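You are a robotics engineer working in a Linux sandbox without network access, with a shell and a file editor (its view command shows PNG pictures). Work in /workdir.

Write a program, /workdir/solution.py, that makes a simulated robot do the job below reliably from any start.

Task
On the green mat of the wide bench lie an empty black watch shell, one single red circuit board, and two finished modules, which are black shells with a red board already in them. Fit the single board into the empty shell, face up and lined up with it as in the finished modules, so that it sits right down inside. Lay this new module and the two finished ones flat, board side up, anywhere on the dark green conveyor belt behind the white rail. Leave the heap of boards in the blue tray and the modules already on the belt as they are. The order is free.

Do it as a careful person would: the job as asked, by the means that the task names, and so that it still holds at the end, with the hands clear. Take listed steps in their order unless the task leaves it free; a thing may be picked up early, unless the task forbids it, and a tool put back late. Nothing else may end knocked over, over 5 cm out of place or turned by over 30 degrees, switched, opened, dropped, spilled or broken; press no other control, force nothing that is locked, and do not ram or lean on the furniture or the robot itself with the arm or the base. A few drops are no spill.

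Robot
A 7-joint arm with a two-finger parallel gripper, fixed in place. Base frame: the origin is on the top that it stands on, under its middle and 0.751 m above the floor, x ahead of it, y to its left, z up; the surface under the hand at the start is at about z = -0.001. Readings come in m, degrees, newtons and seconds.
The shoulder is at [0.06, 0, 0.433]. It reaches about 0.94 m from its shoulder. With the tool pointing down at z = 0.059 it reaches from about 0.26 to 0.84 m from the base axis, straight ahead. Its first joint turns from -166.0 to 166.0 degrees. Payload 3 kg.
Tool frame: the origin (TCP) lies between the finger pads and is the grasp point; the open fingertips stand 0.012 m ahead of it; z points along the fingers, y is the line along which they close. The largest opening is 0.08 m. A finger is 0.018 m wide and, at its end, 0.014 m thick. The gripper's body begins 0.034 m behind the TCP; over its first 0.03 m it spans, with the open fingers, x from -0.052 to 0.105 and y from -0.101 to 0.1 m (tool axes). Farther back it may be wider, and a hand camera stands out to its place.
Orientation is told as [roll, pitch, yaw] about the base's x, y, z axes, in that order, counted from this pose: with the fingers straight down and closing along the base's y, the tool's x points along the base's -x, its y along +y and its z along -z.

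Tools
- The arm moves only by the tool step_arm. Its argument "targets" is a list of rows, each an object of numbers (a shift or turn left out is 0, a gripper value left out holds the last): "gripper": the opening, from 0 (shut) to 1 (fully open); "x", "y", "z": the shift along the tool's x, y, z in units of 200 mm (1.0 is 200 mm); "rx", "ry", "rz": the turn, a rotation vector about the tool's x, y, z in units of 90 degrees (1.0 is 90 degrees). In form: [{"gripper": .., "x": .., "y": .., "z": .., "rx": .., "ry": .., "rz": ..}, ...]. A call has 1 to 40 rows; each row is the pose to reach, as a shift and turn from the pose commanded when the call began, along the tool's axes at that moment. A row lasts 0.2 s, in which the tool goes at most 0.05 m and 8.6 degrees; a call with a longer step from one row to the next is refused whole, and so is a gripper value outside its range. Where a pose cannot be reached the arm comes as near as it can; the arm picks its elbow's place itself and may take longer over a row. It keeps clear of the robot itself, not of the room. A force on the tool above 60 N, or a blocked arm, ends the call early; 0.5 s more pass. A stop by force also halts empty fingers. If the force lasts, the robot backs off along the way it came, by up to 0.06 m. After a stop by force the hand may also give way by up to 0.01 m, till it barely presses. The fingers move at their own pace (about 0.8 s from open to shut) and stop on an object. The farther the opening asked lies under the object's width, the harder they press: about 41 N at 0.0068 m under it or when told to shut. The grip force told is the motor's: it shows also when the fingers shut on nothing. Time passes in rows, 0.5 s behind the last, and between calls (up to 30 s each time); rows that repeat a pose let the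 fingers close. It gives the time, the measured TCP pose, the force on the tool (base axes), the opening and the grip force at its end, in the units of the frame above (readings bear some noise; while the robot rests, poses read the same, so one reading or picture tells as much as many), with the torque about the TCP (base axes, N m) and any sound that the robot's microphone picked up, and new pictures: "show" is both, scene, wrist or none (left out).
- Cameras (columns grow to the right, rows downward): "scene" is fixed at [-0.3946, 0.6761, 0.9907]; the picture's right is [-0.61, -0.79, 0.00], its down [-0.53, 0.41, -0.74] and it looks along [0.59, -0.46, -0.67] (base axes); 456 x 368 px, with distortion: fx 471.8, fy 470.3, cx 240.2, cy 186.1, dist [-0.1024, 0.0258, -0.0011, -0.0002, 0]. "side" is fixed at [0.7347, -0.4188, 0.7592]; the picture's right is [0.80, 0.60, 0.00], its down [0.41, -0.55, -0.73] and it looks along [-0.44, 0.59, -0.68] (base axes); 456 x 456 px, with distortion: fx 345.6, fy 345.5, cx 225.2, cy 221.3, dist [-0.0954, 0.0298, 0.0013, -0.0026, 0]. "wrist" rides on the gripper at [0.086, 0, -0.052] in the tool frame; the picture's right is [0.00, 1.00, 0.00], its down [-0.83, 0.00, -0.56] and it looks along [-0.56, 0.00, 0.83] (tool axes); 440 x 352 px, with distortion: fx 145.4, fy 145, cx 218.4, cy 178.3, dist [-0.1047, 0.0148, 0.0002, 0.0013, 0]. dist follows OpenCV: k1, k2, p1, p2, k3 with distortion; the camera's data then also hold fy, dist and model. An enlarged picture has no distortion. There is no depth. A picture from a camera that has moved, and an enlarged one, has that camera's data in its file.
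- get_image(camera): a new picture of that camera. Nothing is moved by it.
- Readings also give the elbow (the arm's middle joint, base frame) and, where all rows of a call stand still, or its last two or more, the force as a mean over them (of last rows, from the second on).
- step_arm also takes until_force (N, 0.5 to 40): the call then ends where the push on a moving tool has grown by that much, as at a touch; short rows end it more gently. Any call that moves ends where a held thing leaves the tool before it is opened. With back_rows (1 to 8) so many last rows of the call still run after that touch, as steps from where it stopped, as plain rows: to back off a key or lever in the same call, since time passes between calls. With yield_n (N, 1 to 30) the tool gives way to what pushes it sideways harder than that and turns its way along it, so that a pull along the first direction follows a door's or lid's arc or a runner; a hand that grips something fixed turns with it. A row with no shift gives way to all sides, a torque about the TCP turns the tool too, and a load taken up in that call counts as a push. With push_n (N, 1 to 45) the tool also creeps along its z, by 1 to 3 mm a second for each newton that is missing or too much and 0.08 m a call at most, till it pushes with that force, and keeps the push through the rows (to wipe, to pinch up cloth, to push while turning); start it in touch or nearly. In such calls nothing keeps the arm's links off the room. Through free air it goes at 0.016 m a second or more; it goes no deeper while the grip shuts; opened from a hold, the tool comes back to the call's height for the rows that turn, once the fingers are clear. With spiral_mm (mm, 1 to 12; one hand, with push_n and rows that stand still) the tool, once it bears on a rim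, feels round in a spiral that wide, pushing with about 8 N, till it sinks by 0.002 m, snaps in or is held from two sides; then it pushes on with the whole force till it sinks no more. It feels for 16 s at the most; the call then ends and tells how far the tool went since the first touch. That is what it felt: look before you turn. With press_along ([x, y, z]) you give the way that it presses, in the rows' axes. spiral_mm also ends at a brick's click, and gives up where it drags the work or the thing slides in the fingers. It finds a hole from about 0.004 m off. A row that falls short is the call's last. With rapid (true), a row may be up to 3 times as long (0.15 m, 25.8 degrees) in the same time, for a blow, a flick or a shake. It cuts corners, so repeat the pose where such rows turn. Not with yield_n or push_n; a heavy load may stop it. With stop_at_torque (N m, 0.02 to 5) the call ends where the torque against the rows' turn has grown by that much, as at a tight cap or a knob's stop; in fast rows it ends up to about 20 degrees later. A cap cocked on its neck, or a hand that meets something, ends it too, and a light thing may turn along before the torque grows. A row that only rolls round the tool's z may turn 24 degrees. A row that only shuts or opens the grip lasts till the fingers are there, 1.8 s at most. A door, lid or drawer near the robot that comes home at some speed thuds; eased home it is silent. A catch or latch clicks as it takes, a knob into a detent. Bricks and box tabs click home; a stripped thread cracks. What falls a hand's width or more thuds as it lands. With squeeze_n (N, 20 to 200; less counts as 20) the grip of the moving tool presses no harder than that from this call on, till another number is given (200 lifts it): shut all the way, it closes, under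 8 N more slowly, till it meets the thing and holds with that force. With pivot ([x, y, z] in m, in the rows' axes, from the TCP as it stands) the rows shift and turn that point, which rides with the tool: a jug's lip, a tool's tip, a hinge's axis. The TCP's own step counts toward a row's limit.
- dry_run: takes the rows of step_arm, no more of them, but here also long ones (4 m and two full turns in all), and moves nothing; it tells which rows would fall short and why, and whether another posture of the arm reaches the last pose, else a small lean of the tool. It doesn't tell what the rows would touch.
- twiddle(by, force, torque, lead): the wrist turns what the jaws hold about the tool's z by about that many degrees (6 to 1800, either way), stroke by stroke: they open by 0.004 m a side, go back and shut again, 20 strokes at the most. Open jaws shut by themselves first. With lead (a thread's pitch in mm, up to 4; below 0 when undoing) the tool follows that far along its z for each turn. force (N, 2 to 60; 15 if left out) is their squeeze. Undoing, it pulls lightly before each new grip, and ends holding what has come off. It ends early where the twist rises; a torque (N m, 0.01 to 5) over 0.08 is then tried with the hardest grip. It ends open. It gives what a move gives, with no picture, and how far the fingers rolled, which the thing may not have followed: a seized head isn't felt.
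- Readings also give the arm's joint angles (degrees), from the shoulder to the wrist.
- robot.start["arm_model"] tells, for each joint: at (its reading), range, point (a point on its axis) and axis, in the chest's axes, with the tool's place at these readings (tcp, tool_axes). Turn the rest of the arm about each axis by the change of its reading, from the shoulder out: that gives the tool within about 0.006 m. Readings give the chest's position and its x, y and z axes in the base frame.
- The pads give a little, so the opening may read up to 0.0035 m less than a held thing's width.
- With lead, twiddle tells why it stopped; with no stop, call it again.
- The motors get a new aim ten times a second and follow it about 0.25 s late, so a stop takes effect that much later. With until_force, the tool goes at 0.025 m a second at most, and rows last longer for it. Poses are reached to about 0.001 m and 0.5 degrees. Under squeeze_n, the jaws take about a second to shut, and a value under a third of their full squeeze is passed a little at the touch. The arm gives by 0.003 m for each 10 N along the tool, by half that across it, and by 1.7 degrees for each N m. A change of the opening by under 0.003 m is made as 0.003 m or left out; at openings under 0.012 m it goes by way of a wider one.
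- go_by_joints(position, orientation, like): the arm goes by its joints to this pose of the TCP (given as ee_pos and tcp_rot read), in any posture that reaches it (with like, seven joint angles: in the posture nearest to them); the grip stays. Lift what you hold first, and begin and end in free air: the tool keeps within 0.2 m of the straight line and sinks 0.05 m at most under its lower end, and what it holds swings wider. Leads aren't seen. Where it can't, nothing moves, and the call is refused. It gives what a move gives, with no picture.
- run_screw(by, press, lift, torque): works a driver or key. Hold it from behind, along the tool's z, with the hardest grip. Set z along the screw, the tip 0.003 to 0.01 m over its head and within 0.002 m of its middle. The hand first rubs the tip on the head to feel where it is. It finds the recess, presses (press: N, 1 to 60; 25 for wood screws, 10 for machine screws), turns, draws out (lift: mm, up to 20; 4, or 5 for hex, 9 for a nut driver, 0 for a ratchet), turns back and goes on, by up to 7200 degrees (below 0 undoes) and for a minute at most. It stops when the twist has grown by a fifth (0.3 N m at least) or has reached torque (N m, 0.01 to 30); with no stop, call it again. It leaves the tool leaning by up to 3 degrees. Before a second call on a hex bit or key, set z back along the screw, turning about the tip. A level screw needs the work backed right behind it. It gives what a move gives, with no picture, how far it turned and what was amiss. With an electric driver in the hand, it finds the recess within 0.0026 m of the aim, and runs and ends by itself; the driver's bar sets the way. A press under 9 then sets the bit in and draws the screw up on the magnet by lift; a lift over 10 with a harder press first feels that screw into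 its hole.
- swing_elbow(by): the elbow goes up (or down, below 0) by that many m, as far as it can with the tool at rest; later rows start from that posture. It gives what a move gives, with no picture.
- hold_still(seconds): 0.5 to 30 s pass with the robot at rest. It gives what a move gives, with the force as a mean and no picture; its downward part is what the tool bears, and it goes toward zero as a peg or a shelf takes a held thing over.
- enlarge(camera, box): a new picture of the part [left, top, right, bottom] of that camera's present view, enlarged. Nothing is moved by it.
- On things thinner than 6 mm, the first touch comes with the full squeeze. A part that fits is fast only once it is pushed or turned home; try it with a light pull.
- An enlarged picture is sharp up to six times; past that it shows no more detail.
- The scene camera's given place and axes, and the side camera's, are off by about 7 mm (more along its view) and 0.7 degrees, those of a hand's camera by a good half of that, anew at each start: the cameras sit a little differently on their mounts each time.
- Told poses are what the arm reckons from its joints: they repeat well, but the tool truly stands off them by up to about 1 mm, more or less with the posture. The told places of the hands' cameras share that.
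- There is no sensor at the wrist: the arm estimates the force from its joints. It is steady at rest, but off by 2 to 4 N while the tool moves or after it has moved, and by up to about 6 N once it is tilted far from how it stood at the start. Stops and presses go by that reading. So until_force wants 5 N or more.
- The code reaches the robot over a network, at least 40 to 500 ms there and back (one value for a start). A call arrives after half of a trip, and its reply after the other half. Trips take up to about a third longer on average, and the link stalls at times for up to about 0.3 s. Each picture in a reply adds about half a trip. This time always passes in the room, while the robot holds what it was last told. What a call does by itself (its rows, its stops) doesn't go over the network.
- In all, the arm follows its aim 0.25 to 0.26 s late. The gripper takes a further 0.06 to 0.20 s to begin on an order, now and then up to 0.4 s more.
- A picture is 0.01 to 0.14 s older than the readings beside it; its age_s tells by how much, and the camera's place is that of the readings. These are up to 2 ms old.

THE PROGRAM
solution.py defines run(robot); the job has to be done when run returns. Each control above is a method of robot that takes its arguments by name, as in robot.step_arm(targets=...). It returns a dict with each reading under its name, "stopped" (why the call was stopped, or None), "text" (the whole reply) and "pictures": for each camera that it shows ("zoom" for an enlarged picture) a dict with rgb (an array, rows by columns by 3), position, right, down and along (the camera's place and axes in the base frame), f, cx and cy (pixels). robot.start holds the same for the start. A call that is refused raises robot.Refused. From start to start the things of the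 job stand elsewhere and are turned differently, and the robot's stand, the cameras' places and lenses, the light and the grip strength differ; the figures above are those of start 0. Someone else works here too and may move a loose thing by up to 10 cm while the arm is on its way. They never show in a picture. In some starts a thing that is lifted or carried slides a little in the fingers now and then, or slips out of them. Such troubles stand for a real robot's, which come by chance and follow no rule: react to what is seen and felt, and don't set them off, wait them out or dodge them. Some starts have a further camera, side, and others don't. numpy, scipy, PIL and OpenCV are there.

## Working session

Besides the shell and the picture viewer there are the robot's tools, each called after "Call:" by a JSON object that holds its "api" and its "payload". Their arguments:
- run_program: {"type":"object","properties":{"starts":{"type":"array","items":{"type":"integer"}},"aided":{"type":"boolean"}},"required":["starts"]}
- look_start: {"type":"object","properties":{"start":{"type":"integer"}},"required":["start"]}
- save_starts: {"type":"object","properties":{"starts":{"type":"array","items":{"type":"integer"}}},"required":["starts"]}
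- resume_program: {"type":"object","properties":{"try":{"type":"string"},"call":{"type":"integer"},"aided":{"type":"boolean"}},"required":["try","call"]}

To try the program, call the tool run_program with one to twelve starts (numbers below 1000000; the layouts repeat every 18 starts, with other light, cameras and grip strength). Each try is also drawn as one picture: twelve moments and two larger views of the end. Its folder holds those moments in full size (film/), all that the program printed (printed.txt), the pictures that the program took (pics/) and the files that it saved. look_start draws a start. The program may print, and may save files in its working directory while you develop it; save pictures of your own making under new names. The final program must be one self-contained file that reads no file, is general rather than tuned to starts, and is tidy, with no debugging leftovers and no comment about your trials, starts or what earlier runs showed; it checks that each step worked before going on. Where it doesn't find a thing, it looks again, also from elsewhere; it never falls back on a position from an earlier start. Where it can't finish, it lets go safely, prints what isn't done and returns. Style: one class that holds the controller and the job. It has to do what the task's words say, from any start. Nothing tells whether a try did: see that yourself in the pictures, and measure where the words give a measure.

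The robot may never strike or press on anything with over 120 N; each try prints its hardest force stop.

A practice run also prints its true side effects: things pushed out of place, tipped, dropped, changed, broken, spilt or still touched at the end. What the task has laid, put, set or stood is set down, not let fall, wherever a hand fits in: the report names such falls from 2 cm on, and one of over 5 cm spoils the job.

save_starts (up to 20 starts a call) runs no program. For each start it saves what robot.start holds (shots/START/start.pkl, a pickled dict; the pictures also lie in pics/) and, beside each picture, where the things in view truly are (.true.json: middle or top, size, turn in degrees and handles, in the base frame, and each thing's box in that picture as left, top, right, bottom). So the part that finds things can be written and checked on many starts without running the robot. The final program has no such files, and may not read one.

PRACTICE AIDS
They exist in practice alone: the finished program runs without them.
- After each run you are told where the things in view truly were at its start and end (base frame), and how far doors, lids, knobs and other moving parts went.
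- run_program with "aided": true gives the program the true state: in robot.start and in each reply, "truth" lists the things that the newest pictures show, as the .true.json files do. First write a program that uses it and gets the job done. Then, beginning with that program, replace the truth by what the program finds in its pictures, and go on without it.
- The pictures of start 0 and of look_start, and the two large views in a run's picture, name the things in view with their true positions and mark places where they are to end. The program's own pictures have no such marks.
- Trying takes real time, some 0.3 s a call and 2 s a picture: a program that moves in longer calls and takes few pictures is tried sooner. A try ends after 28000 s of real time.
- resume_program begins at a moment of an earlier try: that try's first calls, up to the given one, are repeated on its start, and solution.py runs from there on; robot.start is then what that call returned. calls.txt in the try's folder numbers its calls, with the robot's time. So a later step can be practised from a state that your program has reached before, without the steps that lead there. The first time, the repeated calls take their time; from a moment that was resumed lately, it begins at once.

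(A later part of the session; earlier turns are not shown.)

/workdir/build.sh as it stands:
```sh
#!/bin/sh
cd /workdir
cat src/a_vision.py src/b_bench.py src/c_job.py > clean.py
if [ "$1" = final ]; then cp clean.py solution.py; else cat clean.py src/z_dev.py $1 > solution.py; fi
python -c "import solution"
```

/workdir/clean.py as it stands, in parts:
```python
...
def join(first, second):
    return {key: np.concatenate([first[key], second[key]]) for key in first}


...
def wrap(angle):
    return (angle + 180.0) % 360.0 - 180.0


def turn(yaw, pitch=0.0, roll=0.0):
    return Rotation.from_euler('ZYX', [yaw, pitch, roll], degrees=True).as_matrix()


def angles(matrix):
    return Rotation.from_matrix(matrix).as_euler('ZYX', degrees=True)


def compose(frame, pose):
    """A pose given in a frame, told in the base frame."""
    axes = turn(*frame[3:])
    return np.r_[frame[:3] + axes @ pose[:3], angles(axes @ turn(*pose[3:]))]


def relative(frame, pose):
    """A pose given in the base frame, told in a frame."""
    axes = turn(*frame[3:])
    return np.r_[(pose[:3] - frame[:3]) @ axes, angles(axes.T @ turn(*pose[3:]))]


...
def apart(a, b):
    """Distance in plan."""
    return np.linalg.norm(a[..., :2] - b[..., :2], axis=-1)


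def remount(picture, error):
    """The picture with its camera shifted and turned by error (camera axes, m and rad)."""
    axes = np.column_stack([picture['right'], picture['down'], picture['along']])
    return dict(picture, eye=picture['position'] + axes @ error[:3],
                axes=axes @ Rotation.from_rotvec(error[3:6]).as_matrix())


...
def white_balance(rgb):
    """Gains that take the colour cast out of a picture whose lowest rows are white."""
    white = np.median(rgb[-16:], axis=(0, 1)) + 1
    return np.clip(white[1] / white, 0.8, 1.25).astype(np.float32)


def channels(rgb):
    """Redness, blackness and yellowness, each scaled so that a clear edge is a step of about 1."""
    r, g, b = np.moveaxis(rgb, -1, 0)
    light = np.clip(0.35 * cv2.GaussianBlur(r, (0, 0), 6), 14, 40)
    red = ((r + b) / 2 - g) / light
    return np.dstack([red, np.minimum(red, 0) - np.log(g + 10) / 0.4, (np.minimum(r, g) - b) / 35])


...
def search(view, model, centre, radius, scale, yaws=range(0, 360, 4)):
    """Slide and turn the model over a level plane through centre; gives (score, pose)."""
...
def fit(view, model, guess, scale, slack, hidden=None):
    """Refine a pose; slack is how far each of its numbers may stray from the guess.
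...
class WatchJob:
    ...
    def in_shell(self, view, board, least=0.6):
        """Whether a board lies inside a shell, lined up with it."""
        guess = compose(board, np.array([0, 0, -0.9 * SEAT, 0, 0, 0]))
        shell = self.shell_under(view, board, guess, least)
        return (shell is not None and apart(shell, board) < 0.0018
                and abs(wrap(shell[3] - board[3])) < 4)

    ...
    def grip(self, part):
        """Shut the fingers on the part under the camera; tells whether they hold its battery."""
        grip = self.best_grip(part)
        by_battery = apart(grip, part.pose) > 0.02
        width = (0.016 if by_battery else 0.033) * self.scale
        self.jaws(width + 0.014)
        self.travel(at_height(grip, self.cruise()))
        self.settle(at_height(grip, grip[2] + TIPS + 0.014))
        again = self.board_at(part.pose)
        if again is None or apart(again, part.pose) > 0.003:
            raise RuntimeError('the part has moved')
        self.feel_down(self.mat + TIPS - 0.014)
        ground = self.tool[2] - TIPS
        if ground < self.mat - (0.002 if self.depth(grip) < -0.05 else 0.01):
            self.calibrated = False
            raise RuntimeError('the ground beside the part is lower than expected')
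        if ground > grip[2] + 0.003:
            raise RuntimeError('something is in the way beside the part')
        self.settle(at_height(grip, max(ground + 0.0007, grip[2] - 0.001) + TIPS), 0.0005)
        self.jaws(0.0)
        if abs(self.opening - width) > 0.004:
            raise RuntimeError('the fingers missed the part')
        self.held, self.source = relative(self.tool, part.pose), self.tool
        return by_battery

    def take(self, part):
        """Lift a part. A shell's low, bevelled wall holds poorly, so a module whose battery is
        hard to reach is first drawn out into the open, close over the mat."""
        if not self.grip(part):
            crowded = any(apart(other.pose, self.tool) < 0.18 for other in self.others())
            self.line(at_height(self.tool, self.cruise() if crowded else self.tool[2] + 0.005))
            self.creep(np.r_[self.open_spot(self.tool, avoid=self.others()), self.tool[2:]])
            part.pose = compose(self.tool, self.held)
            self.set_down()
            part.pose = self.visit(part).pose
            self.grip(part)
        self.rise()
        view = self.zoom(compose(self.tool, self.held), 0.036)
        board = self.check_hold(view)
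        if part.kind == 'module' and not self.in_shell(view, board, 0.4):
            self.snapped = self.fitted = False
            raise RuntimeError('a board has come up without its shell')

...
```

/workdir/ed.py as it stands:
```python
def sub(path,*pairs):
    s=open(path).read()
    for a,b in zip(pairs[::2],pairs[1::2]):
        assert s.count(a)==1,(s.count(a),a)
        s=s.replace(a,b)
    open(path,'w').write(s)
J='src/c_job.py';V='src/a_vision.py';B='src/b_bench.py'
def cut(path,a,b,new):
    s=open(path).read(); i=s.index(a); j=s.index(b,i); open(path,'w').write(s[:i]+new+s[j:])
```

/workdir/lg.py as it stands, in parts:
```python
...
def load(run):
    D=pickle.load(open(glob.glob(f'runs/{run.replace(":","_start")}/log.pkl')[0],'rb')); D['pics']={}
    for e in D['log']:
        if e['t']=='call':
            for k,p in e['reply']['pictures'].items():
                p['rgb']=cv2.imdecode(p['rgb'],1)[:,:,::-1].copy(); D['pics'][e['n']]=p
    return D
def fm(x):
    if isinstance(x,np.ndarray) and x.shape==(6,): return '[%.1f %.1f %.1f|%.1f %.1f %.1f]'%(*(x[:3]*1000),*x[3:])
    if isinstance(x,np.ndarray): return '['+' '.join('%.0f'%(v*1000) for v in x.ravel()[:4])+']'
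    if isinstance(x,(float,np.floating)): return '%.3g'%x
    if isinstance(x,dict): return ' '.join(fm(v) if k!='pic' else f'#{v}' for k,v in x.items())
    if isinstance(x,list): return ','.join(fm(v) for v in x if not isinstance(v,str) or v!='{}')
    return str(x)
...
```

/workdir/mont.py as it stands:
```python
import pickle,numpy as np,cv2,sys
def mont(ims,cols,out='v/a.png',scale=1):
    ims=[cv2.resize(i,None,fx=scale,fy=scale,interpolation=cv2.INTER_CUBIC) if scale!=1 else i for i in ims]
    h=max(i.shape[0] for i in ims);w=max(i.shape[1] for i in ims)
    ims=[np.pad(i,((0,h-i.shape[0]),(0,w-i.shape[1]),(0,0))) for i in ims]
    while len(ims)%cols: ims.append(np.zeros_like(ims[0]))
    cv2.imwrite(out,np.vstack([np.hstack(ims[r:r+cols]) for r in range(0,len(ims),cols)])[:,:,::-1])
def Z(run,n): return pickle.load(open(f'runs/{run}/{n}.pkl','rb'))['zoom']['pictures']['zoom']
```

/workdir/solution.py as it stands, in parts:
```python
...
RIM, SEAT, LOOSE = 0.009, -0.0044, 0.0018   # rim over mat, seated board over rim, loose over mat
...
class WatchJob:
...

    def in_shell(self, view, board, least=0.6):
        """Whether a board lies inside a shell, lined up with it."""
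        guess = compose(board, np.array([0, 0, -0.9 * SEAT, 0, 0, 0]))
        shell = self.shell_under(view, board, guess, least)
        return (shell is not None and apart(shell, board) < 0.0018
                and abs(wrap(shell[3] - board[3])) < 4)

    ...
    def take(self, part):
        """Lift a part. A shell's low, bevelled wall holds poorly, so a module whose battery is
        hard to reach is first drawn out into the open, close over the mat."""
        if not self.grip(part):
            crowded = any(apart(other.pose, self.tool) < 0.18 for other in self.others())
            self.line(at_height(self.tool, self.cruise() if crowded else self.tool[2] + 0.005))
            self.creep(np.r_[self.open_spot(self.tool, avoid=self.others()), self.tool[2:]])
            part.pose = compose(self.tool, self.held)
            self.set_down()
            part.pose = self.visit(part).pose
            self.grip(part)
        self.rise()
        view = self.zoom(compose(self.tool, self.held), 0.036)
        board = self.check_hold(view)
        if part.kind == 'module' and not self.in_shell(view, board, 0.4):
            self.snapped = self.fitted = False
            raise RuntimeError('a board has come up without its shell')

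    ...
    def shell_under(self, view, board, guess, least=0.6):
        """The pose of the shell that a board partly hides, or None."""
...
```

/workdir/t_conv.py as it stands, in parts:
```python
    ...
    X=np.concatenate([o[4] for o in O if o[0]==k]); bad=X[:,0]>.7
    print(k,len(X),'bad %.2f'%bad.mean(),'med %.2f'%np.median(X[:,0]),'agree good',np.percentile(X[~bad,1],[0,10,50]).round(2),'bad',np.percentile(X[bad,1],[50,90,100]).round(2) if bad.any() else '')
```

View /workdir/v/a.png

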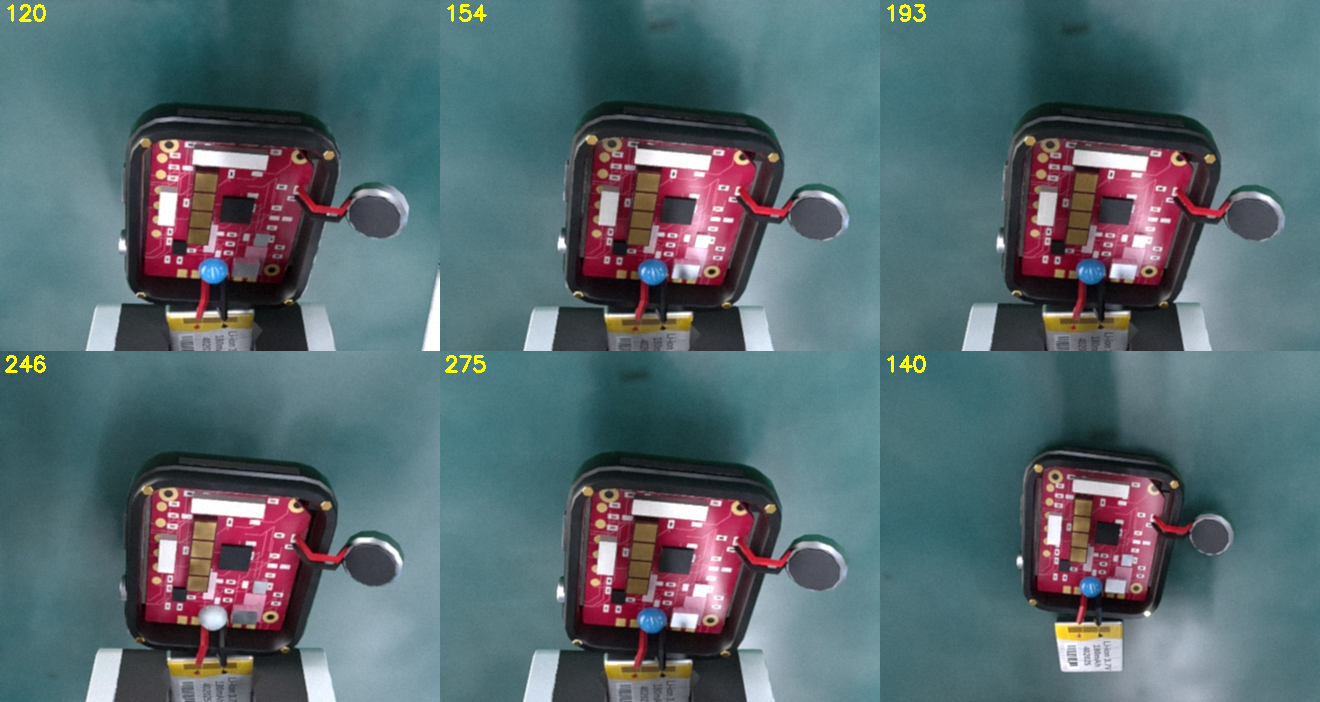

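```bash
cd /workdir && cat t_inshell.py; python t_inshell.py 031 030 029; cat > t_inhand.py <<'E'
import sys,glob,json,cv2,numpy as np,pickle
import clean as S
from multiprocessing import Pool
def pic(f):
    j=json.load(open(f[:-3]+'json')); j['rgb']=cv2.imread(f)[:,:,::-1].copy(); return j
def view(p,g):
    v=S.remount(p,np.zeros(6)); v['scenery']=p['rgb'].astype(np.float32)*g; v['channels']=S.channels(v['scenery']); return v
def tool_of(p,w0):
    # tool frame (turn convention) from camera
    A=np.column_stack([p['right'],p['down'],p['along']])
    C=np.column_stack([[0,1,0],[-.829,0,-.559],[-.559,0,.829]])
    T=A@C.T; U,_,V=np.linalg.svd(T); T=U@V
    pos=np.array(p['position'])-T@[.086,0,-.052]
    return np.r_[pos,S.angles(T@S.TOOL_DOWN)]
def do(d):
    zs=sorted(glob.glob(d+'/pics/*_zoom.png')); g=S.white_balance(pic(zs[0])['rgb']); out=[]
    P=[pic(f) for f in zs]
    for k in range(1,len(P)):
        a,b=P[k-1],P[k]
        if np.hypot(*(np.subtract(a['position'],b['position'])[:2]))<.004 and .009<b['position'][2]-a['position'][2]<.016 and 505<b['f']<560:
            v=view(b,g); t=tool_of(b,None)
            guess=S.compose(t,np.array([-.0324,.0027,-.009,-7.3,0,0]))
            rough=S.search(v,S.BOARD,guess[:3],.012,1.,guess[3]+np.arange(-12,13,4))[1]
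            pose,ag,_=S.fit(v,S.BOARD,rough,1.,[.008,.008,.008,6,8,4]); pose,ag,_=S.fit(v,S.BOARD,pose,1.,[.004,.004,.004,6,8,4])
            out.append((zs[k],g,pose,ag))
    return out
if __name__=='__main__':
    R=sum(Pool(6).map(do,sorted(sum((glob.glob(f'runs/{r}_*') for r in sys.argv[1:]),[]))),[])
    pickle.dump(R,open('inhand.pkl','wb')); print(len(R),np.round(sorted(r[3] for r in R)[:10],2))
E
nproc; OMP_NUM_THREADS=1 python t_inhand.py 028 029 030 031 032
```

```text
from lg import *
import os, clean as C
for d in sorted(sum((glob.glob(f'runs/{r}_*') for r in sys.argv[1:]),[])):
    L=pickle.load(open(d+'/log.pkl','rb'))['log']; n=0; s=''
    for i,e in enumerate(L):
        n=e.get('n',n)
        if e['t']=='fn' and e['name']=='in_shell' and 'measure' not in e['ctx']:
            b=e['args'][1]; f=[x for x in L[i-4:i] if x['t']=='fn' and x['name']=='fit']
            best=max(f,key=lambda x:x['out'][1])
            s+=' | %d %s %.2f d%.1f'%(n,'Y' if e['out'] else 'NO',best['out'][1],C.apart(best['out'][0],b)*1000)
    print(d[5:],s)
029_start11  | 110 Y 0.91 d0.4 | 134 Y 0.68 d0.4 | 189 Y 0.79 d0.3
029_start13  | 123 Y 0.73 d0.1 | 148 Y 0.59 d0.8 | 190 Y 0.82 d0.2
029_start24  | 102 Y 0.84 d0.3 | 130 Y 0.83 d0.3 | 156 Y 0.79 d0.5 | 203 Y 0.86 d0.2
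029_start35  | 98 Y 0.70 d0.5 | 123 Y 0.79 d0.3 | 175 Y 0.86 d0.2 | 202 Y 0.83 d0.4
029_start59  | 145 Y 0.74 d0.2 | 171 Y 0.80 d0.2 | 217 Y 0.88 d0.2
029_start70  | 91 Y 0.84 d0.4 | 118 Y 0.76 d0.5 | 143 Y 0.83 d0.5
030_start75  | 107 Y 0.81 d0.2 | 132 Y 0.78 d0.4 | 177 Y 0.84 d0.2
030_start76  | 101 Y 0.82 d0.4 | 131 Y 0.85 d0.3 | 159 Y 0.86 d0.2
030_start77  | 103 Y 0.81 d0.5 | 131 Y 0.77 d1.0 | 177 Y 0.88 d0.3
030_start79  | 97 Y 0.83 d0.4 | 127 Y 0.76 d0.3 | 179 Y 0.82 d0.2
030_start81  | 106 Y 0.81 d1.0 | 137 Y 0.78 d0.8 | 183 Y 0.84 d0.1
030_start82  | 95 Y 0.69 d0.9 | 125 Y 0.72 d0.8 | 172 Y 0.88 d0.2
030_start83  | 103 Y 0.80 d0.3 | 131 Y 0.80 d0.2 | 154 Y 0.85 d0.5 | 207 Y 0.94 d0.1
030_start85  | 94 Y 0.77 d0.2 | 121 Y 0.70 d0.7 | 171 Y 0.67 d1.3
031_start77  | 107 Y 0.79 d0.2 | 132 Y 0.70 d1.2 | 186 Y 0.88 d0.2
031_start82  | 92 Y 0.78 d0.3 | 119 Y 0.76 d0.8 | 165 Y 0.85 d0.3
031_start83  | 105 Y 0.78 d0.5 | 151 Y 0.85 d0.1 | 224 Y 0.82 d0.3
031_start85  | 96 Y 0.80 d0.4 | 122 Y 0.72 d0.6 | 169 Y 0.86 d0.2
2
27 [0.16 0.41 0.41 0.49 0.5  0.8  0.82 0.82 0.83 0.83]
```

```bash
cd /workdir && ls runs/030_start75/pics | wc -l; ls runs/032_start105/pics | wc -l; sed -i 's/<.004 and .009<b/<.007 and .007<b/; s/<.016 and 505<b\[.f.\]<560/<.018 and 470<b["f"]<590 and a["f"]>b["f"]+25/; s/Pool(6)/Pool(2)/' t_inhand.py; OMP_NUM_THREADS=1 python t_inhand.py 028 029 030 031 032; cat > t_tmp.py <<'E'
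from t_inhand import *
for f,g,pose,ag in pickle.load(open('inhand.pkl','rb')):
    if '032' not in f: continue
    p=pic(f); t=tool_of(p,None); r=S.relative(t,pose)
    print(f[9:17],f[-12:-9],round(p['f']),'%.2f'%ag,np.round(np.r_[r[:3]*1000,r[3:]],1))
E
python t_tmp.py
```

```text
90
134
93 [0.05 0.16 0.16 0.18 0.39 0.41 0.41 0.47 0.47 0.49]
start100 058 540 0.83 [-26.2   2.7 -17.7  -7.3   0.3   0.7]
start100 120 530 0.86 [-26.5   2.3 -14.9  -6.4   0.7  -1.1]
start100 154 537 0.50 [-37.4   4.5  -5.1  -7.7   0.8  -1.4]
start100 193 530 0.84 [-26.    2.7 -15.2  -7.4   0.   -0.7]
start100 246 524 0.83 [-26.    2.1 -15.   -6.2   0.4  -0.2]
start100 275 529 0.83 [-26.1   2.4 -14.5  -6.9   0.5  -0.1]
start101 056 491 0.88 [-32.4   0.5 -12.5  -7.9   0.4   0.1]
start101 120 471 0.85 [-31.8   0.5 -10.5  -8.    0.3  -1. ]
start101 147 471 0.85 [-31.4   0.4 -10.1  -7.8   0.3  -0.4]
start101 207 476 0.86 [-31.8   0.5 -10.2  -7.8   0.2  -0.2]
start102 061 505 0.86 [-30.1   7.7 -14.8  -7.8   0.6   0.8]
start102 124 494 0.84 [-30.    7.5 -12.8  -7.5   0.6  -0.6]
start102 160 505 0.84 [-29.9   7.8 -12.7  -8.    0.5  -0. ]
start102 189 500 0.83 [-29.7   7.7 -12.   -7.7   0.5  -0.6]
start103 059 501 0.85 [-32.5   4.5 -18.5  -7.9   0.6   0.6]
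start103 115 490 0.47 [-41.6   6.3  -6.9  -8.1  -0.9  -1.4]
start103 145 490 0.47 [-36.9   4.4 -12.6 -10.9  -8.4  -3.3]
start103 200 496 0.52 [-42.8   5.7  -5.6  -7.6   0.9  -0.3]
start105 059 502 0.84 [-28.7   0.8 -11.9  -7.9   0.2   0.7]
start105 125 491 0.83 [-28.5   0.4  -9.2  -7.2   0.   -0.1]
start105 159 490 0.82 [-27.8   0.3  -9.4  -6.9   0.4  -0.4]
start105 196 501 0.82 [-27.7   0.3 -10.5  -7.   -1.8  -0. ]
start105 251 486 0.84 [-28.8   0.7  -9.3  -7.7  -0.2  -0.3]
start105 281 485 0.82 [-28.2   0.5  -9.1  -7.4   0.3  -0.6]
start105 320 502 0.83 [-27.6   0.3 -11.7  -7.2  -1.3  -0.1]
start105 356 506 0.83 [-27.7   0.6 -10.7  -7.6  -1.6  -0.1]
start106 059 486 0.84 [-33.4   1.8 -13.4  -7.4   0.3   0.7]
start106 116 481 0.83 [-33.2   1.6 -10.6  -7.2   0.7  -0. ]
start106 146 476 0.84 [-32.9   1.7 -10.   -7.3   0.    0. ]
start106 173 476 0.86 [-33.7   1.9  -9.6  -7.8   0.6  -0.7]
start107 059 502 0.86 [-31.5   2.3 -14.2  -7.8   0.5   1. ]
start107 114 486 0.86 [-31.6   2.2 -11.4  -7.4   0.9  -0.4]
start107 143 486 0.85 [-30.9   1.9 -11.9  -6.9   0.2  -0.5]
start107 204 486 0.84 [-31.7   2.2 -11.6  -7.5   0.5  -1.1]
start110 056 475 0.85 [-33.    4.4 -10.9  -7.8   0.4   0.5]
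start110 186 476 0.84 [-31.8   4.   -9.9  -7.2  -2.1  -0.1]
start110 304 475 0.83 [-31.2   4.5  -8.8  -7.9  -1.7  -0.1]
```

```bash
cd /workdir && ./build.sh
```

```text
(no output)
```

Call:
{"api": "run_program", "payload": {"starts": [100,105,108,110], "aided": true}}

```text
start 100: the program ran to its end; ended at 303 s after 202 calls; force stops 0; side effects: none; picture: runs/033_start100/film.png
truly, at the start (base frame, m): wet-glued red circuit board middle [0.414, 0.325, 0.001], turned -91.0 degrees; work shell top [0.533, 0.427, 0.001], turned -105.0 degrees; black watch shell middle [0.533, 0.427, 0.002], turned -105.0 degrees; green conveyor belt middle [0.802, 0.382, -0.042], turned -91.0 degrees; wet-glued watch module middle [0.394, 0.491, 0.002], turned -105.0 degrees; cured watch module middle [0.176, 0.301, 0.002], turned -79.0 degrees; press lever middle [0.238, 0.064, 0.259], turned to -0.0 degrees (shut 0.0, open 88.0); ram of the press middle [0.201, 0.101, 0.153], slid to 0.0 (shut 0.0, open 0.041); wet-glued red circuit board middle [0.398, 0.477, 0.004], turned -105.0 degrees; bonded red circuit board middle [0.186, 0.29, 0.004], turned -79.0 degrees; fitted red circuit board middle [0.645, 0.288, 0.405], turned -103.0 degrees; black watch module middle [0.656, 0.3, 0.403], turned -103.0 degrees; black watch module middle [0.662, 0.363, 0.407], turned -98.0 degrees; fitted red circuit board middle [0.668, 0.35, 0.408], turned -98.0 degrees; black watch module middle [0.672, 0.4, 0.404], turned -10.0 degrees; red circuit board middle [0.677, 0.409, 0.426], turned 112.0 degrees
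truly, at the end (base frame, m): wet-glued red circuit board middle [0.669, 0.394, 0.0], turned 88.0 degrees; work shell top [0.676, 0.381, -0.003], turned 88.0 degrees; black watch shell middle [0.676, 0.381, -0.002], turned 88.0 degrees; green conveyor belt middle [0.802, 0.382, -0.042], turned -91.0 degrees; wet-glued watch module middle [0.696, 0.311, -0.002], turned 179.0 degrees; cured watch module middle [0.67, 0.232, -0.002], turned -1.0 degrees; black watch module middle [0.662, 0.363, 0.407], turned -98.0 degrees; fitted red circuit board middle [0.668, 0.35, 0.408], turned -98.0 degrees; fitted red circuit board middle [0.645, 0.288, 0.405], turned -103.0 degrees; black watch module middle [0.656, 0.3, 0.403], turned -103.0 degrees; black watch module middle [0.672, 0.4, 0.404], turned -10.0 degrees; red circuit board middle [0.677, 0.409, 0.426], turned 112.0 degrees; red circuit board middle [0.67, 0.349, 0.43], turned 59.0 degrees; black watch module middle [0.695, 0.36, 0.41], turned -95.0 degrees; fitted red circuit board middle [0.691, 0.345, 0.409], turned -95.0 degrees; fitted red circuit board middle [0.688, 0.29, 0.41], turned -133.0 degrees
truly, parts that move: press lever turns from 0 (shut) to 88 (open) degrees: -0 at the start, -0 to -0 on the way, -0 at the end; ram of the press slides from 0 (shut) to 41 (open) mm: 0 at the start, 0 to 0 on the way, 0 at the end; slide table of the press slides from 0 (shut) to 75 (open) mm: 0 at the start, 0 to 0 on the way, 0 at the end
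wall 330 cpu 25

start 105: the program ran to its end; ended at 304 s after 193 calls; force stops 0; side effects: none; picture: runs/033_start105/film.png
truly, at the start (base frame, m): wet-glued red circuit board middle [0.414, 0.311, -0.001], turned -91.0 degrees; work shell top [0.526, 0.434, -0.001], turned -156.0 degrees; black watch shell middle [0.526, 0.434, -0.001], turned -156.0 degrees; green conveyor belt middle [0.802, 0.368, -0.044], turned -91.0 degrees; wet-glued watch module middle [0.394, 0.478, -0.001], turned -105.0 degrees; cured watch module middle [0.176, 0.288, -0.001], turned -79.0 degrees; press lever middle [0.237, 0.051, 0.257], turned to -0.0 degrees (shut 0.0, open 88.0); ram of the press middle [0.2, 0.088, 0.151], slid to 0.0 (shut 0.0, open 0.041); bonded red circuit board middle [0.186, 0.277, 0.002], turned -79.0 degrees; wet-glued red circuit board middle [0.397, 0.463, 0.002], turned -105.0 degrees; slide table of the press middle [0.188, 0.088, 0.018], slid to 0.0 (shut 0.0, open 0.075); fitted red circuit board middle [0.644, 0.274, 0.403], turned -103.0 degrees; black watch module middle [0.655, 0.286, 0.401], turned -103.0 degrees; fitted red circuit board middle [0.668, 0.336, 0.405], turned -98.0 degrees; black watch module middle [0.661, 0.349, 0.405], turned -98.0 degrees; fitted red circuit board middle [0.687, 0.276, 0.408], turned -133.0 degrees
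truly, at the end (base frame, m): wet-glued red circuit board middle [0.68, 0.371, -0.002], turned 179.0 degrees; work shell top [0.693, 0.378, -0.005], turned 180.0 degrees; black watch shell middle [0.693, 0.378, -0.005], turned 180.0 degrees; green conveyor belt middle [0.802, 0.368, -0.044], turned -91.0 degrees; wet-glued watch module middle [0.692, 0.307, -0.005], turned 179.0 degrees; cured watch module middle [0.667, 0.227, -0.005], turned 0.0 degrees; black watch module middle [0.661, 0.349, 0.405], turned -98.0 degrees; fitted red circuit board middle [0.668, 0.336, 0.405], turned -98.0 degrees; fitted red circuit board middle [0.644, 0.274, 0.403], turned -103.0 degrees; black watch module middle [0.671, 0.386, 0.401], turned -10.0 degrees; black watch module middle [0.655, 0.286, 0.401], turned -103.0 degrees; red circuit board middle [0.676, 0.395, 0.424], turned 112.0 degrees; red circuit board middle [0.669, 0.335, 0.428], turned 59.0 degrees; fitted red circuit board middle [0.684, 0.391, 0.412], turned -10.0 degrees; black watch module middle [0.695, 0.346, 0.408], turned -96.0 degrees; fitted red circuit board middle [0.69, 0.331, 0.407], turned -96.0 degrees
truly, parts that move: press lever turns from 0 (shut) to 88 (open) degrees: -0 at the start, -0 to -0 on the way, -0 at the end; ram of the press slides from 0 (shut) to 41 (open) mm: 0 at the start, 0 to 0 on the way, 0 at the end; slide table of the press slides from 0 (shut) to 75 (open) mm: 0 at the start, 0 to 0 on the way, 0 at the end
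wall 343 cpu 26

start 108: the program ran to its end; ended at 390 s after 296 calls; force stops 0; side effects: none; picture: runs/033_start108/film.png
truly, at the start (base frame, m): wet-glued red circuit board middle [0.467, 0.102, 0.003], turned -50.0 degrees; work shell top [0.442, 0.3, 0.003], turned 87.0 degrees; black watch shell middle [0.442, 0.3, 0.004], turned 87.0 degrees; green conveyor belt middle [0.723, 0.4, -0.04], turned -50.0 degrees; wet-glued watch module middle [0.343, 0.215, 0.004], turned -64.0 degrees; cured watch module middle [0.303, -0.071, 0.004], turned -38.0 degrees; ram of the press middle [0.453, -0.206, 0.155], slid to 0.0 (shut 0.0, open 0.041); press lever middle [0.505, -0.209, 0.261], turned to -0.0 degrees (shut 0.0, open 88.0); slide table of the press middle [0.443, -0.214, 0.022], slid to 0.0 (shut 0.0, open 0.075); bonded red circuit board middle [0.318, -0.073, 0.006], turned -38.0 degrees; probe clamp of the tester middle [0.658, -0.406, 0.135], turned to 105.0 degrees (shut 0.0, open 105.0); wet-glued red circuit board middle [0.355, 0.206, 0.006], turned -64.0 degrees
truly, at the end (base frame, m): wet-glued red circuit board middle [0.596, 0.354, 0.002], turned 130.0 degrees; work shell top [0.61, 0.349, -0.001], turned 130.0 degrees; black watch shell middle [0.61, 0.349, 0.0], turned 130.0 degrees; green conveyor belt middle [0.723, 0.4, -0.04], turned -50.0 degrees; wet-glued watch module middle [0.551, 0.417, 0.0], turned 130.0 degrees; cured watch module middle [0.653, 0.282, 0.0], turned -50.0 degrees; black watch module middle [0.629, 0.294, 0.409], turned -57.0 degrees; black watch module middle [0.613, 0.328, 0.406], turned 31.0 degrees; fitted red circuit board middle [0.642, 0.288, 0.41], turned -57.0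 degrees; fitted red circuit board middle [0.666, 0.226, 0.407], turned -62.0 degrees; black watch module middle [0.666, 0.242, 0.406], turned -62.0 degrees; red circuit board middle [0.644, 0.288, 0.433], turned 100.0 degrees; light blue tray middle [0.536, 0.438, 0.423], turned -62.0 degrees; red circuit board middle [0.674, 0.322, 0.446], turned 130.0 degrees; black watch module middle [0.71, 0.233, 0.424], turned -32.0 degrees; small light blue tray middle [0.551, 0.451, 0.429], turned -60.0 degrees
truly, parts that move: ram of the press slides from 0 (shut) to 41 (open) mm: 0 at the start, 0 to 0 on the way, 0 at the end; press lever turns from 0 (shut) to 88 (open) degrees: -0 at the start, -0 to -0 on the way, -0 at the end; slide table of the press slides from 0 (shut) to 75 (open) mm: 0 at the start, 0 to 0 on the way, 0 at the end; probe clamp of the tester turns from 0 (shut) to 105 (open) degrees: 105 at the start, 105 to 105 on the way, 105 at the end; lid of the hard case turns from 0 (shut) to 150 (open) degrees: -0 at the start, -0 to -0 on the way, -0 at the end
Trouble: a board has come up without its shell.
Trouble: a board has come up without its shell.
Trouble: a board has come up without its shell.
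Trouble: a board has come up without its shell.
Not done: the loose board was not seen to sit right down in the shell.
wall 474 cpu 31

start 110: the program ran to its end; ended at 259 s after 190 calls; force stops 0; side effects: none; picture: runs/033_start110/film.png
truly, at the start (base frame, m): wet-glued red circuit board middle [0.524, -0.046, 0.002], turned -136.0 degrees; work shell top [0.728, 0.005, 0.002], turned -110.0 degrees; black watch shell middle [0.728, 0.005, 0.002], turned -110.0 degrees; green conveyor belt middle [0.838, -0.28, -0.041], turned -136.0 degrees; wet-glued watch module middle [0.627, 0.086, 0.002], turned -150.0 degrees; cured watch module middle [0.339, 0.106, 0.002], turned -124.0 degrees; press lever middle [0.215, -0.105, 0.259], turned to -0.0 degrees (shut 0.0, open 88.0); black hard case middle [0.509, -0.446, 0.404], turned -171.0 degrees; lid of the hard case middle [0.509, -0.446, 0.416], turned to -0.0 degrees (shut 0.0, open 150.0); black door fob middle [0.506, -0.456, 0.422], turned -161.0 degrees; black phone middle [0.599, -0.368, 0.404], turned -140.0 degrees; ram of the press middle [0.215, -0.053, 0.154], slid to 0.0 (shut 0.0, open 0.041); fitted red circuit board middle [0.578, -0.332, 0.0], turned 92.0 degrees; fitted red circuit board middle [0.661, -0.235, 0.406], turned -148.0 degrees; black watch module middle [0.663, -0.307, 0.404], turned -57.0 degrees; black watch module middle [0.585, -0.345, -0.002], turned 92.0 degrees
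truly, at the end (base frame, m): wet-glued red circuit board middle [0.775, -0.161, 0.0], turned 44.0 degrees; work shell top [0.771, -0.176, -0.002], turned 44.0 degrees; black watch shell middle [0.771, -0.176, -0.002], turned 44.0 degrees; green conveyor belt middle [0.838, -0.28, -0.041], turned -136.0 degrees; wet-glued watch module middle [0.731, -0.236, -0.002], turned 134.0 degrees; cured watch module middle [0.648, -0.294, -0.002], turned 44.0 degrees; black watch module middle [0.726, -0.194, 0.408], turned -143.0 degrees; black watch module middle [0.759, -0.175, 0.404], turned -55.0 degrees; red circuit board middle [0.769, -0.172, 0.427], turned 67.0 degrees; fitted red circuit board middle [0.661, -0.235, 0.406], turned -148.0 degrees; black watch module middle [0.677, -0.234, 0.404], turned -148.0 degrees; red circuit board middle [0.721, -0.209, 0.431], turned 14.0 degrees; black watch module middle [0.705, -0.256, 0.409], turned -178.0 degrees; light blue tray middle [0.863, -0.091, 0.421], turned -148.0 degrees; red circuit board middle [0.758, -0.236, 0.444], turned 44.0 degrees; black watch module middle [0.671, -0.279, 0.422], turned -118.0 degrees
truly, parts that move: press lever turns from 0 (shut) to 88 (open) degrees: -0 at the start, -0 to -0 on the way, -0 at the end; lid of the hard case turns from 0 (shut) to 150 (open) degrees: -0 at the start, -0 to -0 on the way, -0 at the end; ram of the press slides from 0 (shut) to 41 (open) mm: 0 at the start, 0 to 0 on the way, 0 at the end; slide table of the press slides from 0 (shut) to 75 (open) mm: 0 at the start, 0 to 0 on the way, 0 at the end; probe clamp of the tester turns from 0 (shut) to 105 (open) degrees: 105 at the start, 105 to 105 on the way, 105 at the end
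wall 294 cpu 24
```

```bash
cd /workdir && python t_inshell.py 033; cat > t_tmp.py <<'E'
from lg import *
import clean as C
for d in sorted(glob.glob('runs/033_*')):
    L=pickle.load(open(d+'/log.pkl','rb'))['log']; n=0
    for i,e in enumerate(L):
        n=e.get('n',n)
        if e['t']=='fn' and e['name']=='in_shell' and 'measure' not in e['ctx']:
            b=e['args'][1]; f=[x for x in L[i-12:i] if x['t']=='fn' and x['name']=='fit']
            print(d[9:],n,e['out'],fm(C.relative(e['state']['tool'],b)),*['%.2f'%x['out'][1] for x in f[:-2]],*['%.2f %s'%(x['out'][1],fm(C.relative(b,x['out'][0]))) for x in f[-2:]])
E
python t_tmp.py
```

```text
033_start100  | 104 Y 0.84 d0.1 | 133 Y 0.82 d1.0 | 184 Y 0.89 d0.2
033_start105  | 101 Y 0.72 d0.4 | 127 Y 0.65 d1.4 | 175 Y 0.86 d0.3
033_start108  | 102 Y 0.78 d0.8 | 133 NO 0.72 d1.9 | 161 NO 0.78 d1.9 | 189 Y 0.86 d0.4 | 219 NO 0.79 d1.8 | 248 NO 0.75 d1.8 | 279 Y 0.69 d1.7
033_start110  | 92 Y 0.85 d0.6 | 122 Y 0.79 d1.6 | 173 Y 0.89 d0.3
start100 104 True [-32.7 2.9 -8.3|-7.2 0.5 -0.3] 0.86 0.86 0.84 [-0.1 0.1 4.0|0.5 -0.4 -0.4] 0.76 [0.7 0.6 3.0|0.2 -1.2 -0.6]
start100 133 True [-33.1 3.4 -8.7|-7.4 0.2 -0.2] 0.84 0.84 0.72 [1.6 0.8 2.6|-0.3 -0.3 -0.3] 0.82 [0.7 0.7 3.0|-0.3 -1.1 -0.5]
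start100 184 True [-32.9 3.4 -8.0|-7.8 0.6 -0.4] 0.84 0.84 0.89 [-0.2 0.1 4.0|-0.1 -0.3 -0.3] 0.89 [-0.2 0.1 3.9|-0.2 -0.6 -0.2]
start105 101 True [-32.0 2.8 -8.4|-7.1 -0.1 -0.7] 0.82 0.82 0.68 [-0.3 0.2 4.0|0.8 -0.5 0.2] 0.72 [0.1 0.4 3.5|0.2 -0.7 -0.4]
start105 127 True [-32.1 2.9 -8.3|-7.5 0.2 -0.3] 0.81 0.81 0.63 [1.3 0.6 2.9|-0.2 -0.2 -0.2] 0.65 [1.2 0.6 2.9|-0.2 -0.3 -0.3]
start105 175 True [-32.0 3.0 -8.6|-7.3 -0.1 -0.7] 0.84 0.84 0.86 [-0.3 0.1 4.1|-0.0 -0.1 -0.2] 0.86 [-0.3 0.1 4.1|-0.0 -0.2 -0.2]
start108 102 True [-33.0 2.5 -8.1|-7.2 -0.0 -0.4] 0.84 0.84 0.76 [0.6 0.6 3.4|-0.2 -0.5 -0.2] 0.78 [0.6 0.6 3.3|-0.3 -0.7 -0.2]
start108 133 False [-31.2 3.0 -10.0|-7.3 -1.3 -0.8] 0.84 0.84 0.72 [1.6 1.0 2.4|-0.0 -0.3 0.1] 0.23 [2.9 0.2 4.3|-0.2 -0.4 0.2]
start108 161 False [-32.0 2.7 -9.1|-7.1 -0.2 -0.6] 0.81 0.81 0.78 [1.6 1.0 2.6|-0.2 -0.3 0.0] 0.42 [2.1 0.2 5.0|-3.3 -0.7 -0.0]
start108 189 True [-32.9 2.8 -7.8|-7.2 0.1 -0.2] 0.84 0.84 0.86 [-0.4 -0.0 4.2|-0.2 -0.4 0.1] 0.74 [1.5 0.9 2.7|-0.4 -0.7 0.1]
start108 219 False [-32.8 2.9 -8.5|-7.3 0.0 -1.0] 0.84 0.84 0.79 [1.5 1.0 2.7|-0.0 -0.3 0.1] 0.43 [2.3 0.5 4.3|-3.1 -0.5 0.2]
start108 248 False [-32.8 2.8 -8.7|-7.0 -0.0 -0.7] 0.83 0.83 0.75 [1.5 1.0 2.7|0.1 -0.3 -0.2] 0.24 [2.8 0.5 4.3|-0.2 -0.4 -0.0]
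start108 279 True [-32.4 2.9 -9.7|-7.4 0.1 -0.3] 0.83 0.83 0.69 [1.3 0.9 2.7|0.0 -0.3 -0.0] 0.49 [2.5 0.3 5.3|-2.2 -0.8 -0.1]
start110 92 True [-32.8 2.8 -7.5|-7.9 0.4 -0.2] 0.86 0.86 0.85 [-0.6 -0.0 4.4|-0.3 -0.2 -0.2] 0.85 [-0.5 0.0 4.3|-0.3 -0.2 -0.3]
start110 122 True [-32.9 3.0 -8.4|-8.1 0.3 -0.5] 0.82 0.82 0.76 [1.7 0.9 2.5|-0.2 -0.3 -0.2] 0.79 [1.4 0.9 2.8|-0.2 -0.2 -0.2]
start110 173 True [-33.5 2.5 -9.1|-7.5 -0.0 -0.2] 0.85 0.85 0.88 [-0.3 0.1 4.3|0.1 -0.1 -0.6] 0.89 [-0.3 0.1 4.3|0.1 -0.1 -0.7]
```

```bash
cd /workdir && cat > t_tmp.py <<'E'
from lg import *
import clean as C
for d in sorted(glob.glob('runs/033_start1[01][08]')):
    D=pickle.load(open(d+'/log.pkl','rb')); L=D['log']; print(d); last=None
    for e in L:
        if e['t']=='call' and e['name']=='enlarge':
            T=[t for t in e['reply'].get('truth',[])]
            M=[t for t in T if t['name']=='wet-glued watch module']; B=[t for t in T if t['name']=='wet-glued red circuit board']
            if M and B:
                m=M[0]; b=min(B,key=lambda t:np.linalg.norm(np.subtract(t['middle'],m['middle'])))
                if last is None: print(m,b)
                last=1
                o=np.subtract(b['middle'],m['middle'])
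                if np.linalg.norm(o)<.03: print(e['n'],'/'.join(e['ctx'][-3:]),'z %.1f'%(m['middle'][2]*1000),np.round(o@C.turn(m['turn'])*1000,1),b['turn']-m['turn'])
E
python t_tmp.py 2>&1 | cut -c1-900
```

```text
runs/033_start100
Traceback (most recent call last):
  File "/workdir/t_tmp.py", line 10, in <module>
    m=M[0]; b=min(B,key=lambda t:np.linalg.norm(np.subtract(t['middle'],m['middle'])))
              ~~~^^^^^^^^^^^^^^^^^^^^^^^^^^^^^^^^^^^^^^^^^^^^^^^^^^^^^^^^^^^^^^^^^^^^^
  File "/workdir/t_tmp.py", line 10, in <lambda>
    m=M[0]; b=min(B,key=lambda t:np.linalg.norm(np.subtract(t['middle'],m['middle'])))
                                                            ~^^^^^^^^^^
KeyError: 'middle'
```

```bash
cd /workdir && python - <<'E'
import pickle
D=pickle.load(open('runs/033_start108/log.pkl','rb'))
for t in D['start']['truth']:
    if 'wet' in t['name'] or 'cured' in t['name'] or 'bonded' in t['name']: print(t)
E
```

```text
{'name': 'wet-glued red circuit board', 'centre': [0.467, 0.102, 0.003], 'size': [0.058, 0.041, 0.01], 'yaw': -50.0, 'tilt': 2, 'foot_top_z': [-0.003, 0.01]}
{'name': 'wet-glued watch module', 'centre': [0.343, 0.215, 0.004], 'size': [0.039, 0.033, 0.009], 'yaw': -64.0, 'tilt': 0, 'foot_top_z': [-0.001, 0.008]}
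{'name': 'cured watch module', 'centre': [0.303, -0.071, 0.004], 'size': [0.039, 0.033, 0.009], 'yaw': -38.0, 'tilt': 0, 'foot_top_z': [-0.001, 0.008]}
{'name': 'bonded red circuit board', 'centre': [0.318, -0.073, 0.006], 'size': [0.058, 0.041, 0.01], 'yaw': -38.0, 'tilt': 0, 'foot_top_z': [0.001, 0.011]}
{'name': 'wet-glued red circuit board', 'centre': [0.355, 0.206, 0.006], 'size': [0.058, 0.041, 0.01], 'yaw': -64.0, 'tilt': 0, 'foot_top_z': [0.001, 0.011]}
```

```bash
cd /workdir && cat > t_wet.py <<'E'
from lg import *
import clean as C, collections
A=collections.defaultdict(list)
for d in sorted(sum((glob.glob(f'runs/{r}_*') for r in sys.argv[1:]),[])):
    D=pickle.load(open(d+'/log.pkl','rb')); L=D['log']
    for mn,bn in (('wet-glued watch module','wet-glued red circuit board'),('cured watch module','bonded red circuit board'),('black watch shell','wet-glued red circuit board')):
      z0=None
      for e in L:
        if e['t']=='call' and e['name']=='enlarge':
            T=e['reply'].get('truth',[])
            M=[t for t in T if t['name']==mn]; B=[t for t in T if t['name']==bn]
            if M and z0 is None: z0=M[0]['centre'][2]
            if M and B:
                m=M[0]; b=min(B,key=lambda t:np.linalg.norm(np.subtract(t['centre'],m['centre'])))
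                o=np.subtract(b['centre'],m['centre']); dz=m['centre'][2]-z0
                if np.linalg.norm(o)<.02 and 'insert' not in e['ctx']:
                    A[mn,'hand' if dz>.01 else 'belt' if dz<-.002 else 'mat'].append(np.r_[o@C.turn(m['yaw'])*1000,C.wrap(b['yaw']-m['yaw']),b['tilt'],m['tilt']])
for k in sorted(A): a=np.array(A[k]); print(k,len(a),a.mean(0).round(2),a.std(0).round(2))
E
python t_wet.py 029 030 031 033
```

```text
('black watch shell', 'belt') 301 [13.18  7.53  2.23  0.22  0.    0.  ] [0.39 0.39 0.42 0.73 0.   0.  ]
('black watch shell', 'hand') 46 [13.19  7.63  2.33  0.11  0.37  0.37] [0.4  0.48 0.47 0.79 0.48 0.48]
('black watch shell', 'mat') 103 [13.25  7.53  2.65  0.17  0.    0.  ] [0.44 0.42 0.65 0.82 0.   0.  ]
('cured watch module', 'belt') 30 [13.28  7.49  2.17  0.    0.    0.  ] [0.4  0.39 0.37 0.   0.   0.  ]
('cured watch module', 'hand') 44 [13.27  7.44  2.34  0.    0.48  0.48] [0.42 0.36 0.47 0.   0.62 0.62]
('cured watch module', 'mat') 317 [13.13  7.41  2.23  0.    0.09  0.09] [0.35 0.34 0.56 0.   1.51 1.51]
('wet-glued watch module', 'belt') 75 [12.95  7.57  2.17  0.    0.    0.  ] [0.51 0.36 0.38 0.   0.   0.  ]
('wet-glued watch module', 'hand') 47 [13.26  7.58  2.15  0.    0.36  0.36] [0.4  0.42 0.36 0.   0.48 0.48]
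('wet-glued watch module', 'mat') 383 [13.18  7.42  2.23  0.    0.06  0.06] [0.37 0.46 0.45 0.   1.12 1.12]
```

```bash
cd /workdir && cat > t_margin.py <<'E'
from lg import *
import clean as C, collections
A=collections.defaultdict(list)
for d in sorted(sum((glob.glob(f'runs/{r}_*') for r in sys.argv[1:]),[])):
    L=pickle.load(open(d+'/log.pkl','rb'))['log']; n=0
    for i,e in enumerate(L):
        n=e.get('n',n); tag=d[5:].replace('_start',':')+'#%d'%n
        if e['t']!='fn': continue
        f=[x for x in L[max(i-4,0):i] if x['t']=='fn' and x['name']=='fit']
        if e['name']=='in_shell':
            b=e['args'][1]; best=max(f[-2:],key=lambda x:x['out'][1]); k='in_shell/'+e['ctx'][-1]
            if best['out'][1]>.35:
                A[k+' agree'].append((best['out'][1],tag)); A[k+' -d'].append((-C.apart(best['out'][0],b)*1000,tag)); A[k+' -yaw'].append((-abs(C.wrap(best['out'][0][3]-b[3])),tag))
            else: A[k+' -loose'].append((-best['out'][1],tag))
        if e['name']=='board_at': A['board_at/'+'/'.join(c for c in e['ctx'][-2:] if c!='check_hold').split('/')[-1]].append((max(x['out'][1] for x in f[-2:]),tag))
        if e['name']=='shell_under' and e['ctx'][-1]=='line_up': A['line_up shell'].append((max(x['out'][1] for x in f[-2:]),tag))
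for k in sorted(A): a=sorted(A[k]); print(k,len(a),'med %.2f'%a[len(a)//2][0],*['%.2f %s'%x for x in a[:5]])
E
python t_margin.py 028 029 030 031 033
```

```text
board_at/deliver 83 med 0.83 0.33 030:83#210 0.34 029:13#151 0.40 029:59#222 0.67 030:85#175 0.78 030:77#136
board_at/find_shell 29 med 0.87 0.83 029:59#54 0.83 030:81#53 0.84 028:4#51 0.85 030:77#51 0.85 033:108#55
board_at/grip 118 med 0.86 0.64 030:83#200 0.69 030:79#154 0.74 029:35#149 0.76 029:11#158 0.76 031:83#130
board_at/insert 25 med 0.85 0.77 030:81#70 0.82 030:75#67 0.82 030:79#61 0.83 030:83#63 0.84 029:59#75
board_at/line_up 75 med 0.86 0.80 030:81#62 0.82 029:35#54 0.82 029:35#60 0.82 029:59#58 0.82 030:75#57
board_at/pick_up 55 med 0.86 0.80 028:4#153 0.80 028:62#218 0.81 028:35#102 0.82 028:35#127 0.82 028:4#48
board_at/press 28 med 0.83 0.72 033:110#69 0.73 030:81#80 0.76 033:105#76 0.76 030:79#71 0.78 028:35#79
board_at/take 98 med 0.85 0.63 030:83#207 0.74 030:85#171 0.81 030:83#47 0.81 033:108#161 0.81 029:70#91
in_shell/measure -d 231 med -0.32 -1.65 030:83#216 -1.20 033:110#108 -1.13 028:4#111 -0.98 033:108#179 -0.88 033:105#70
in_shell/measure -loose 146 med -0.18 -0.31 030:85#31 -0.31 030:75#33 -0.29 031:85#31 -0.29 029:13#33 -0.28 030:85#33
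in_shell/measure -yaw 231 med -0.21 -2.08 029:70#61 -1.66 029:70#82 -1.60 029:70#103 -1.43 030:82#64 -1.31 030:81#74
in_shell/measure agree 231 med 0.81 0.60 030:83#216 0.62 030:77#118 0.62 030:79#190 0.62 030:81#147 0.64 030:79#138
in_shell/pick_up -d 18 med -0.41 -1.04 028:35#127 -0.79 028:4#127 -0.74 028:62#164 -0.56 028:35#102 -0.54 028:3#155
in_shell/pick_up -yaw 18 med -0.22 -0.83 028:13#129 -0.71 028:62#218 -0.57 028:35#127 -0.49 028:59#151 -0.41 028:13#154
in_shell/pick_up agree 18 med 0.79 0.59 028:13#154 0.73 028:35#102 0.73 028:35#127 0.74 028:3#155 0.75 028:4#99
in_shell/take -d 73 med -0.35 -1.94 033:108#133 -1.86 033:108#161 -1.84 033:108#219 -1.81 033:108#248 -1.67 033:108#279
in_shell/take -yaw 73 med -0.20 -1.58 029:70#91 -1.00 031:85#96 -1.00 030:83#131 -0.93 030:81#106 -0.90 030:83#103
in_shell/take agree 73 med 0.80 0.59 029:13#148 0.65 033:105#127 0.67 030:85#171 0.68 029:11#134 0.69 030:82#95
line_up shell 75 med 0.86 0.49 028:62#85 0.69 028:62#80 0.69 033:108#61 0.69 030:81#67 0.71 030:81#57
```

```bash
cd /workdir && python - <<'E'
from ed import *
sub(J,'''    def in_shell(self, view, board, least=0.6):
        """Whether a board lies inside a shell, lined up with it."""
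        guess = compose(board, np.array([0, 0, -0.9 * SEAT, 0, 0, 0]))
        shell = self.shell_under(view, board, guess, least)
        return (shell is not None and apart(shell, board) < 0.0018
''','''    def in_shell(self, view, board, play=0.002):
        """Whether a board lies inside a shell, lined up with it."""
        guess = compose(board, np.array([0, 0, -0.9 * SEAT, 0, 0, 0]))
        shell = self.shell_under(view, board, guess, least=0.45)
        return (shell is not None and apart(shell, board) < play
''','''not self.in_shell(view, board, 0.4):
            self.snapped = self.fitted = False
''','''not self.in_shell(view, board, play=0.005):
            self.shell, self.snapped, self.fitted = part.pose, False, False
''')
E
./build.sh final; awk 'length>100' solution.py | wc -l
```

```text
0
```

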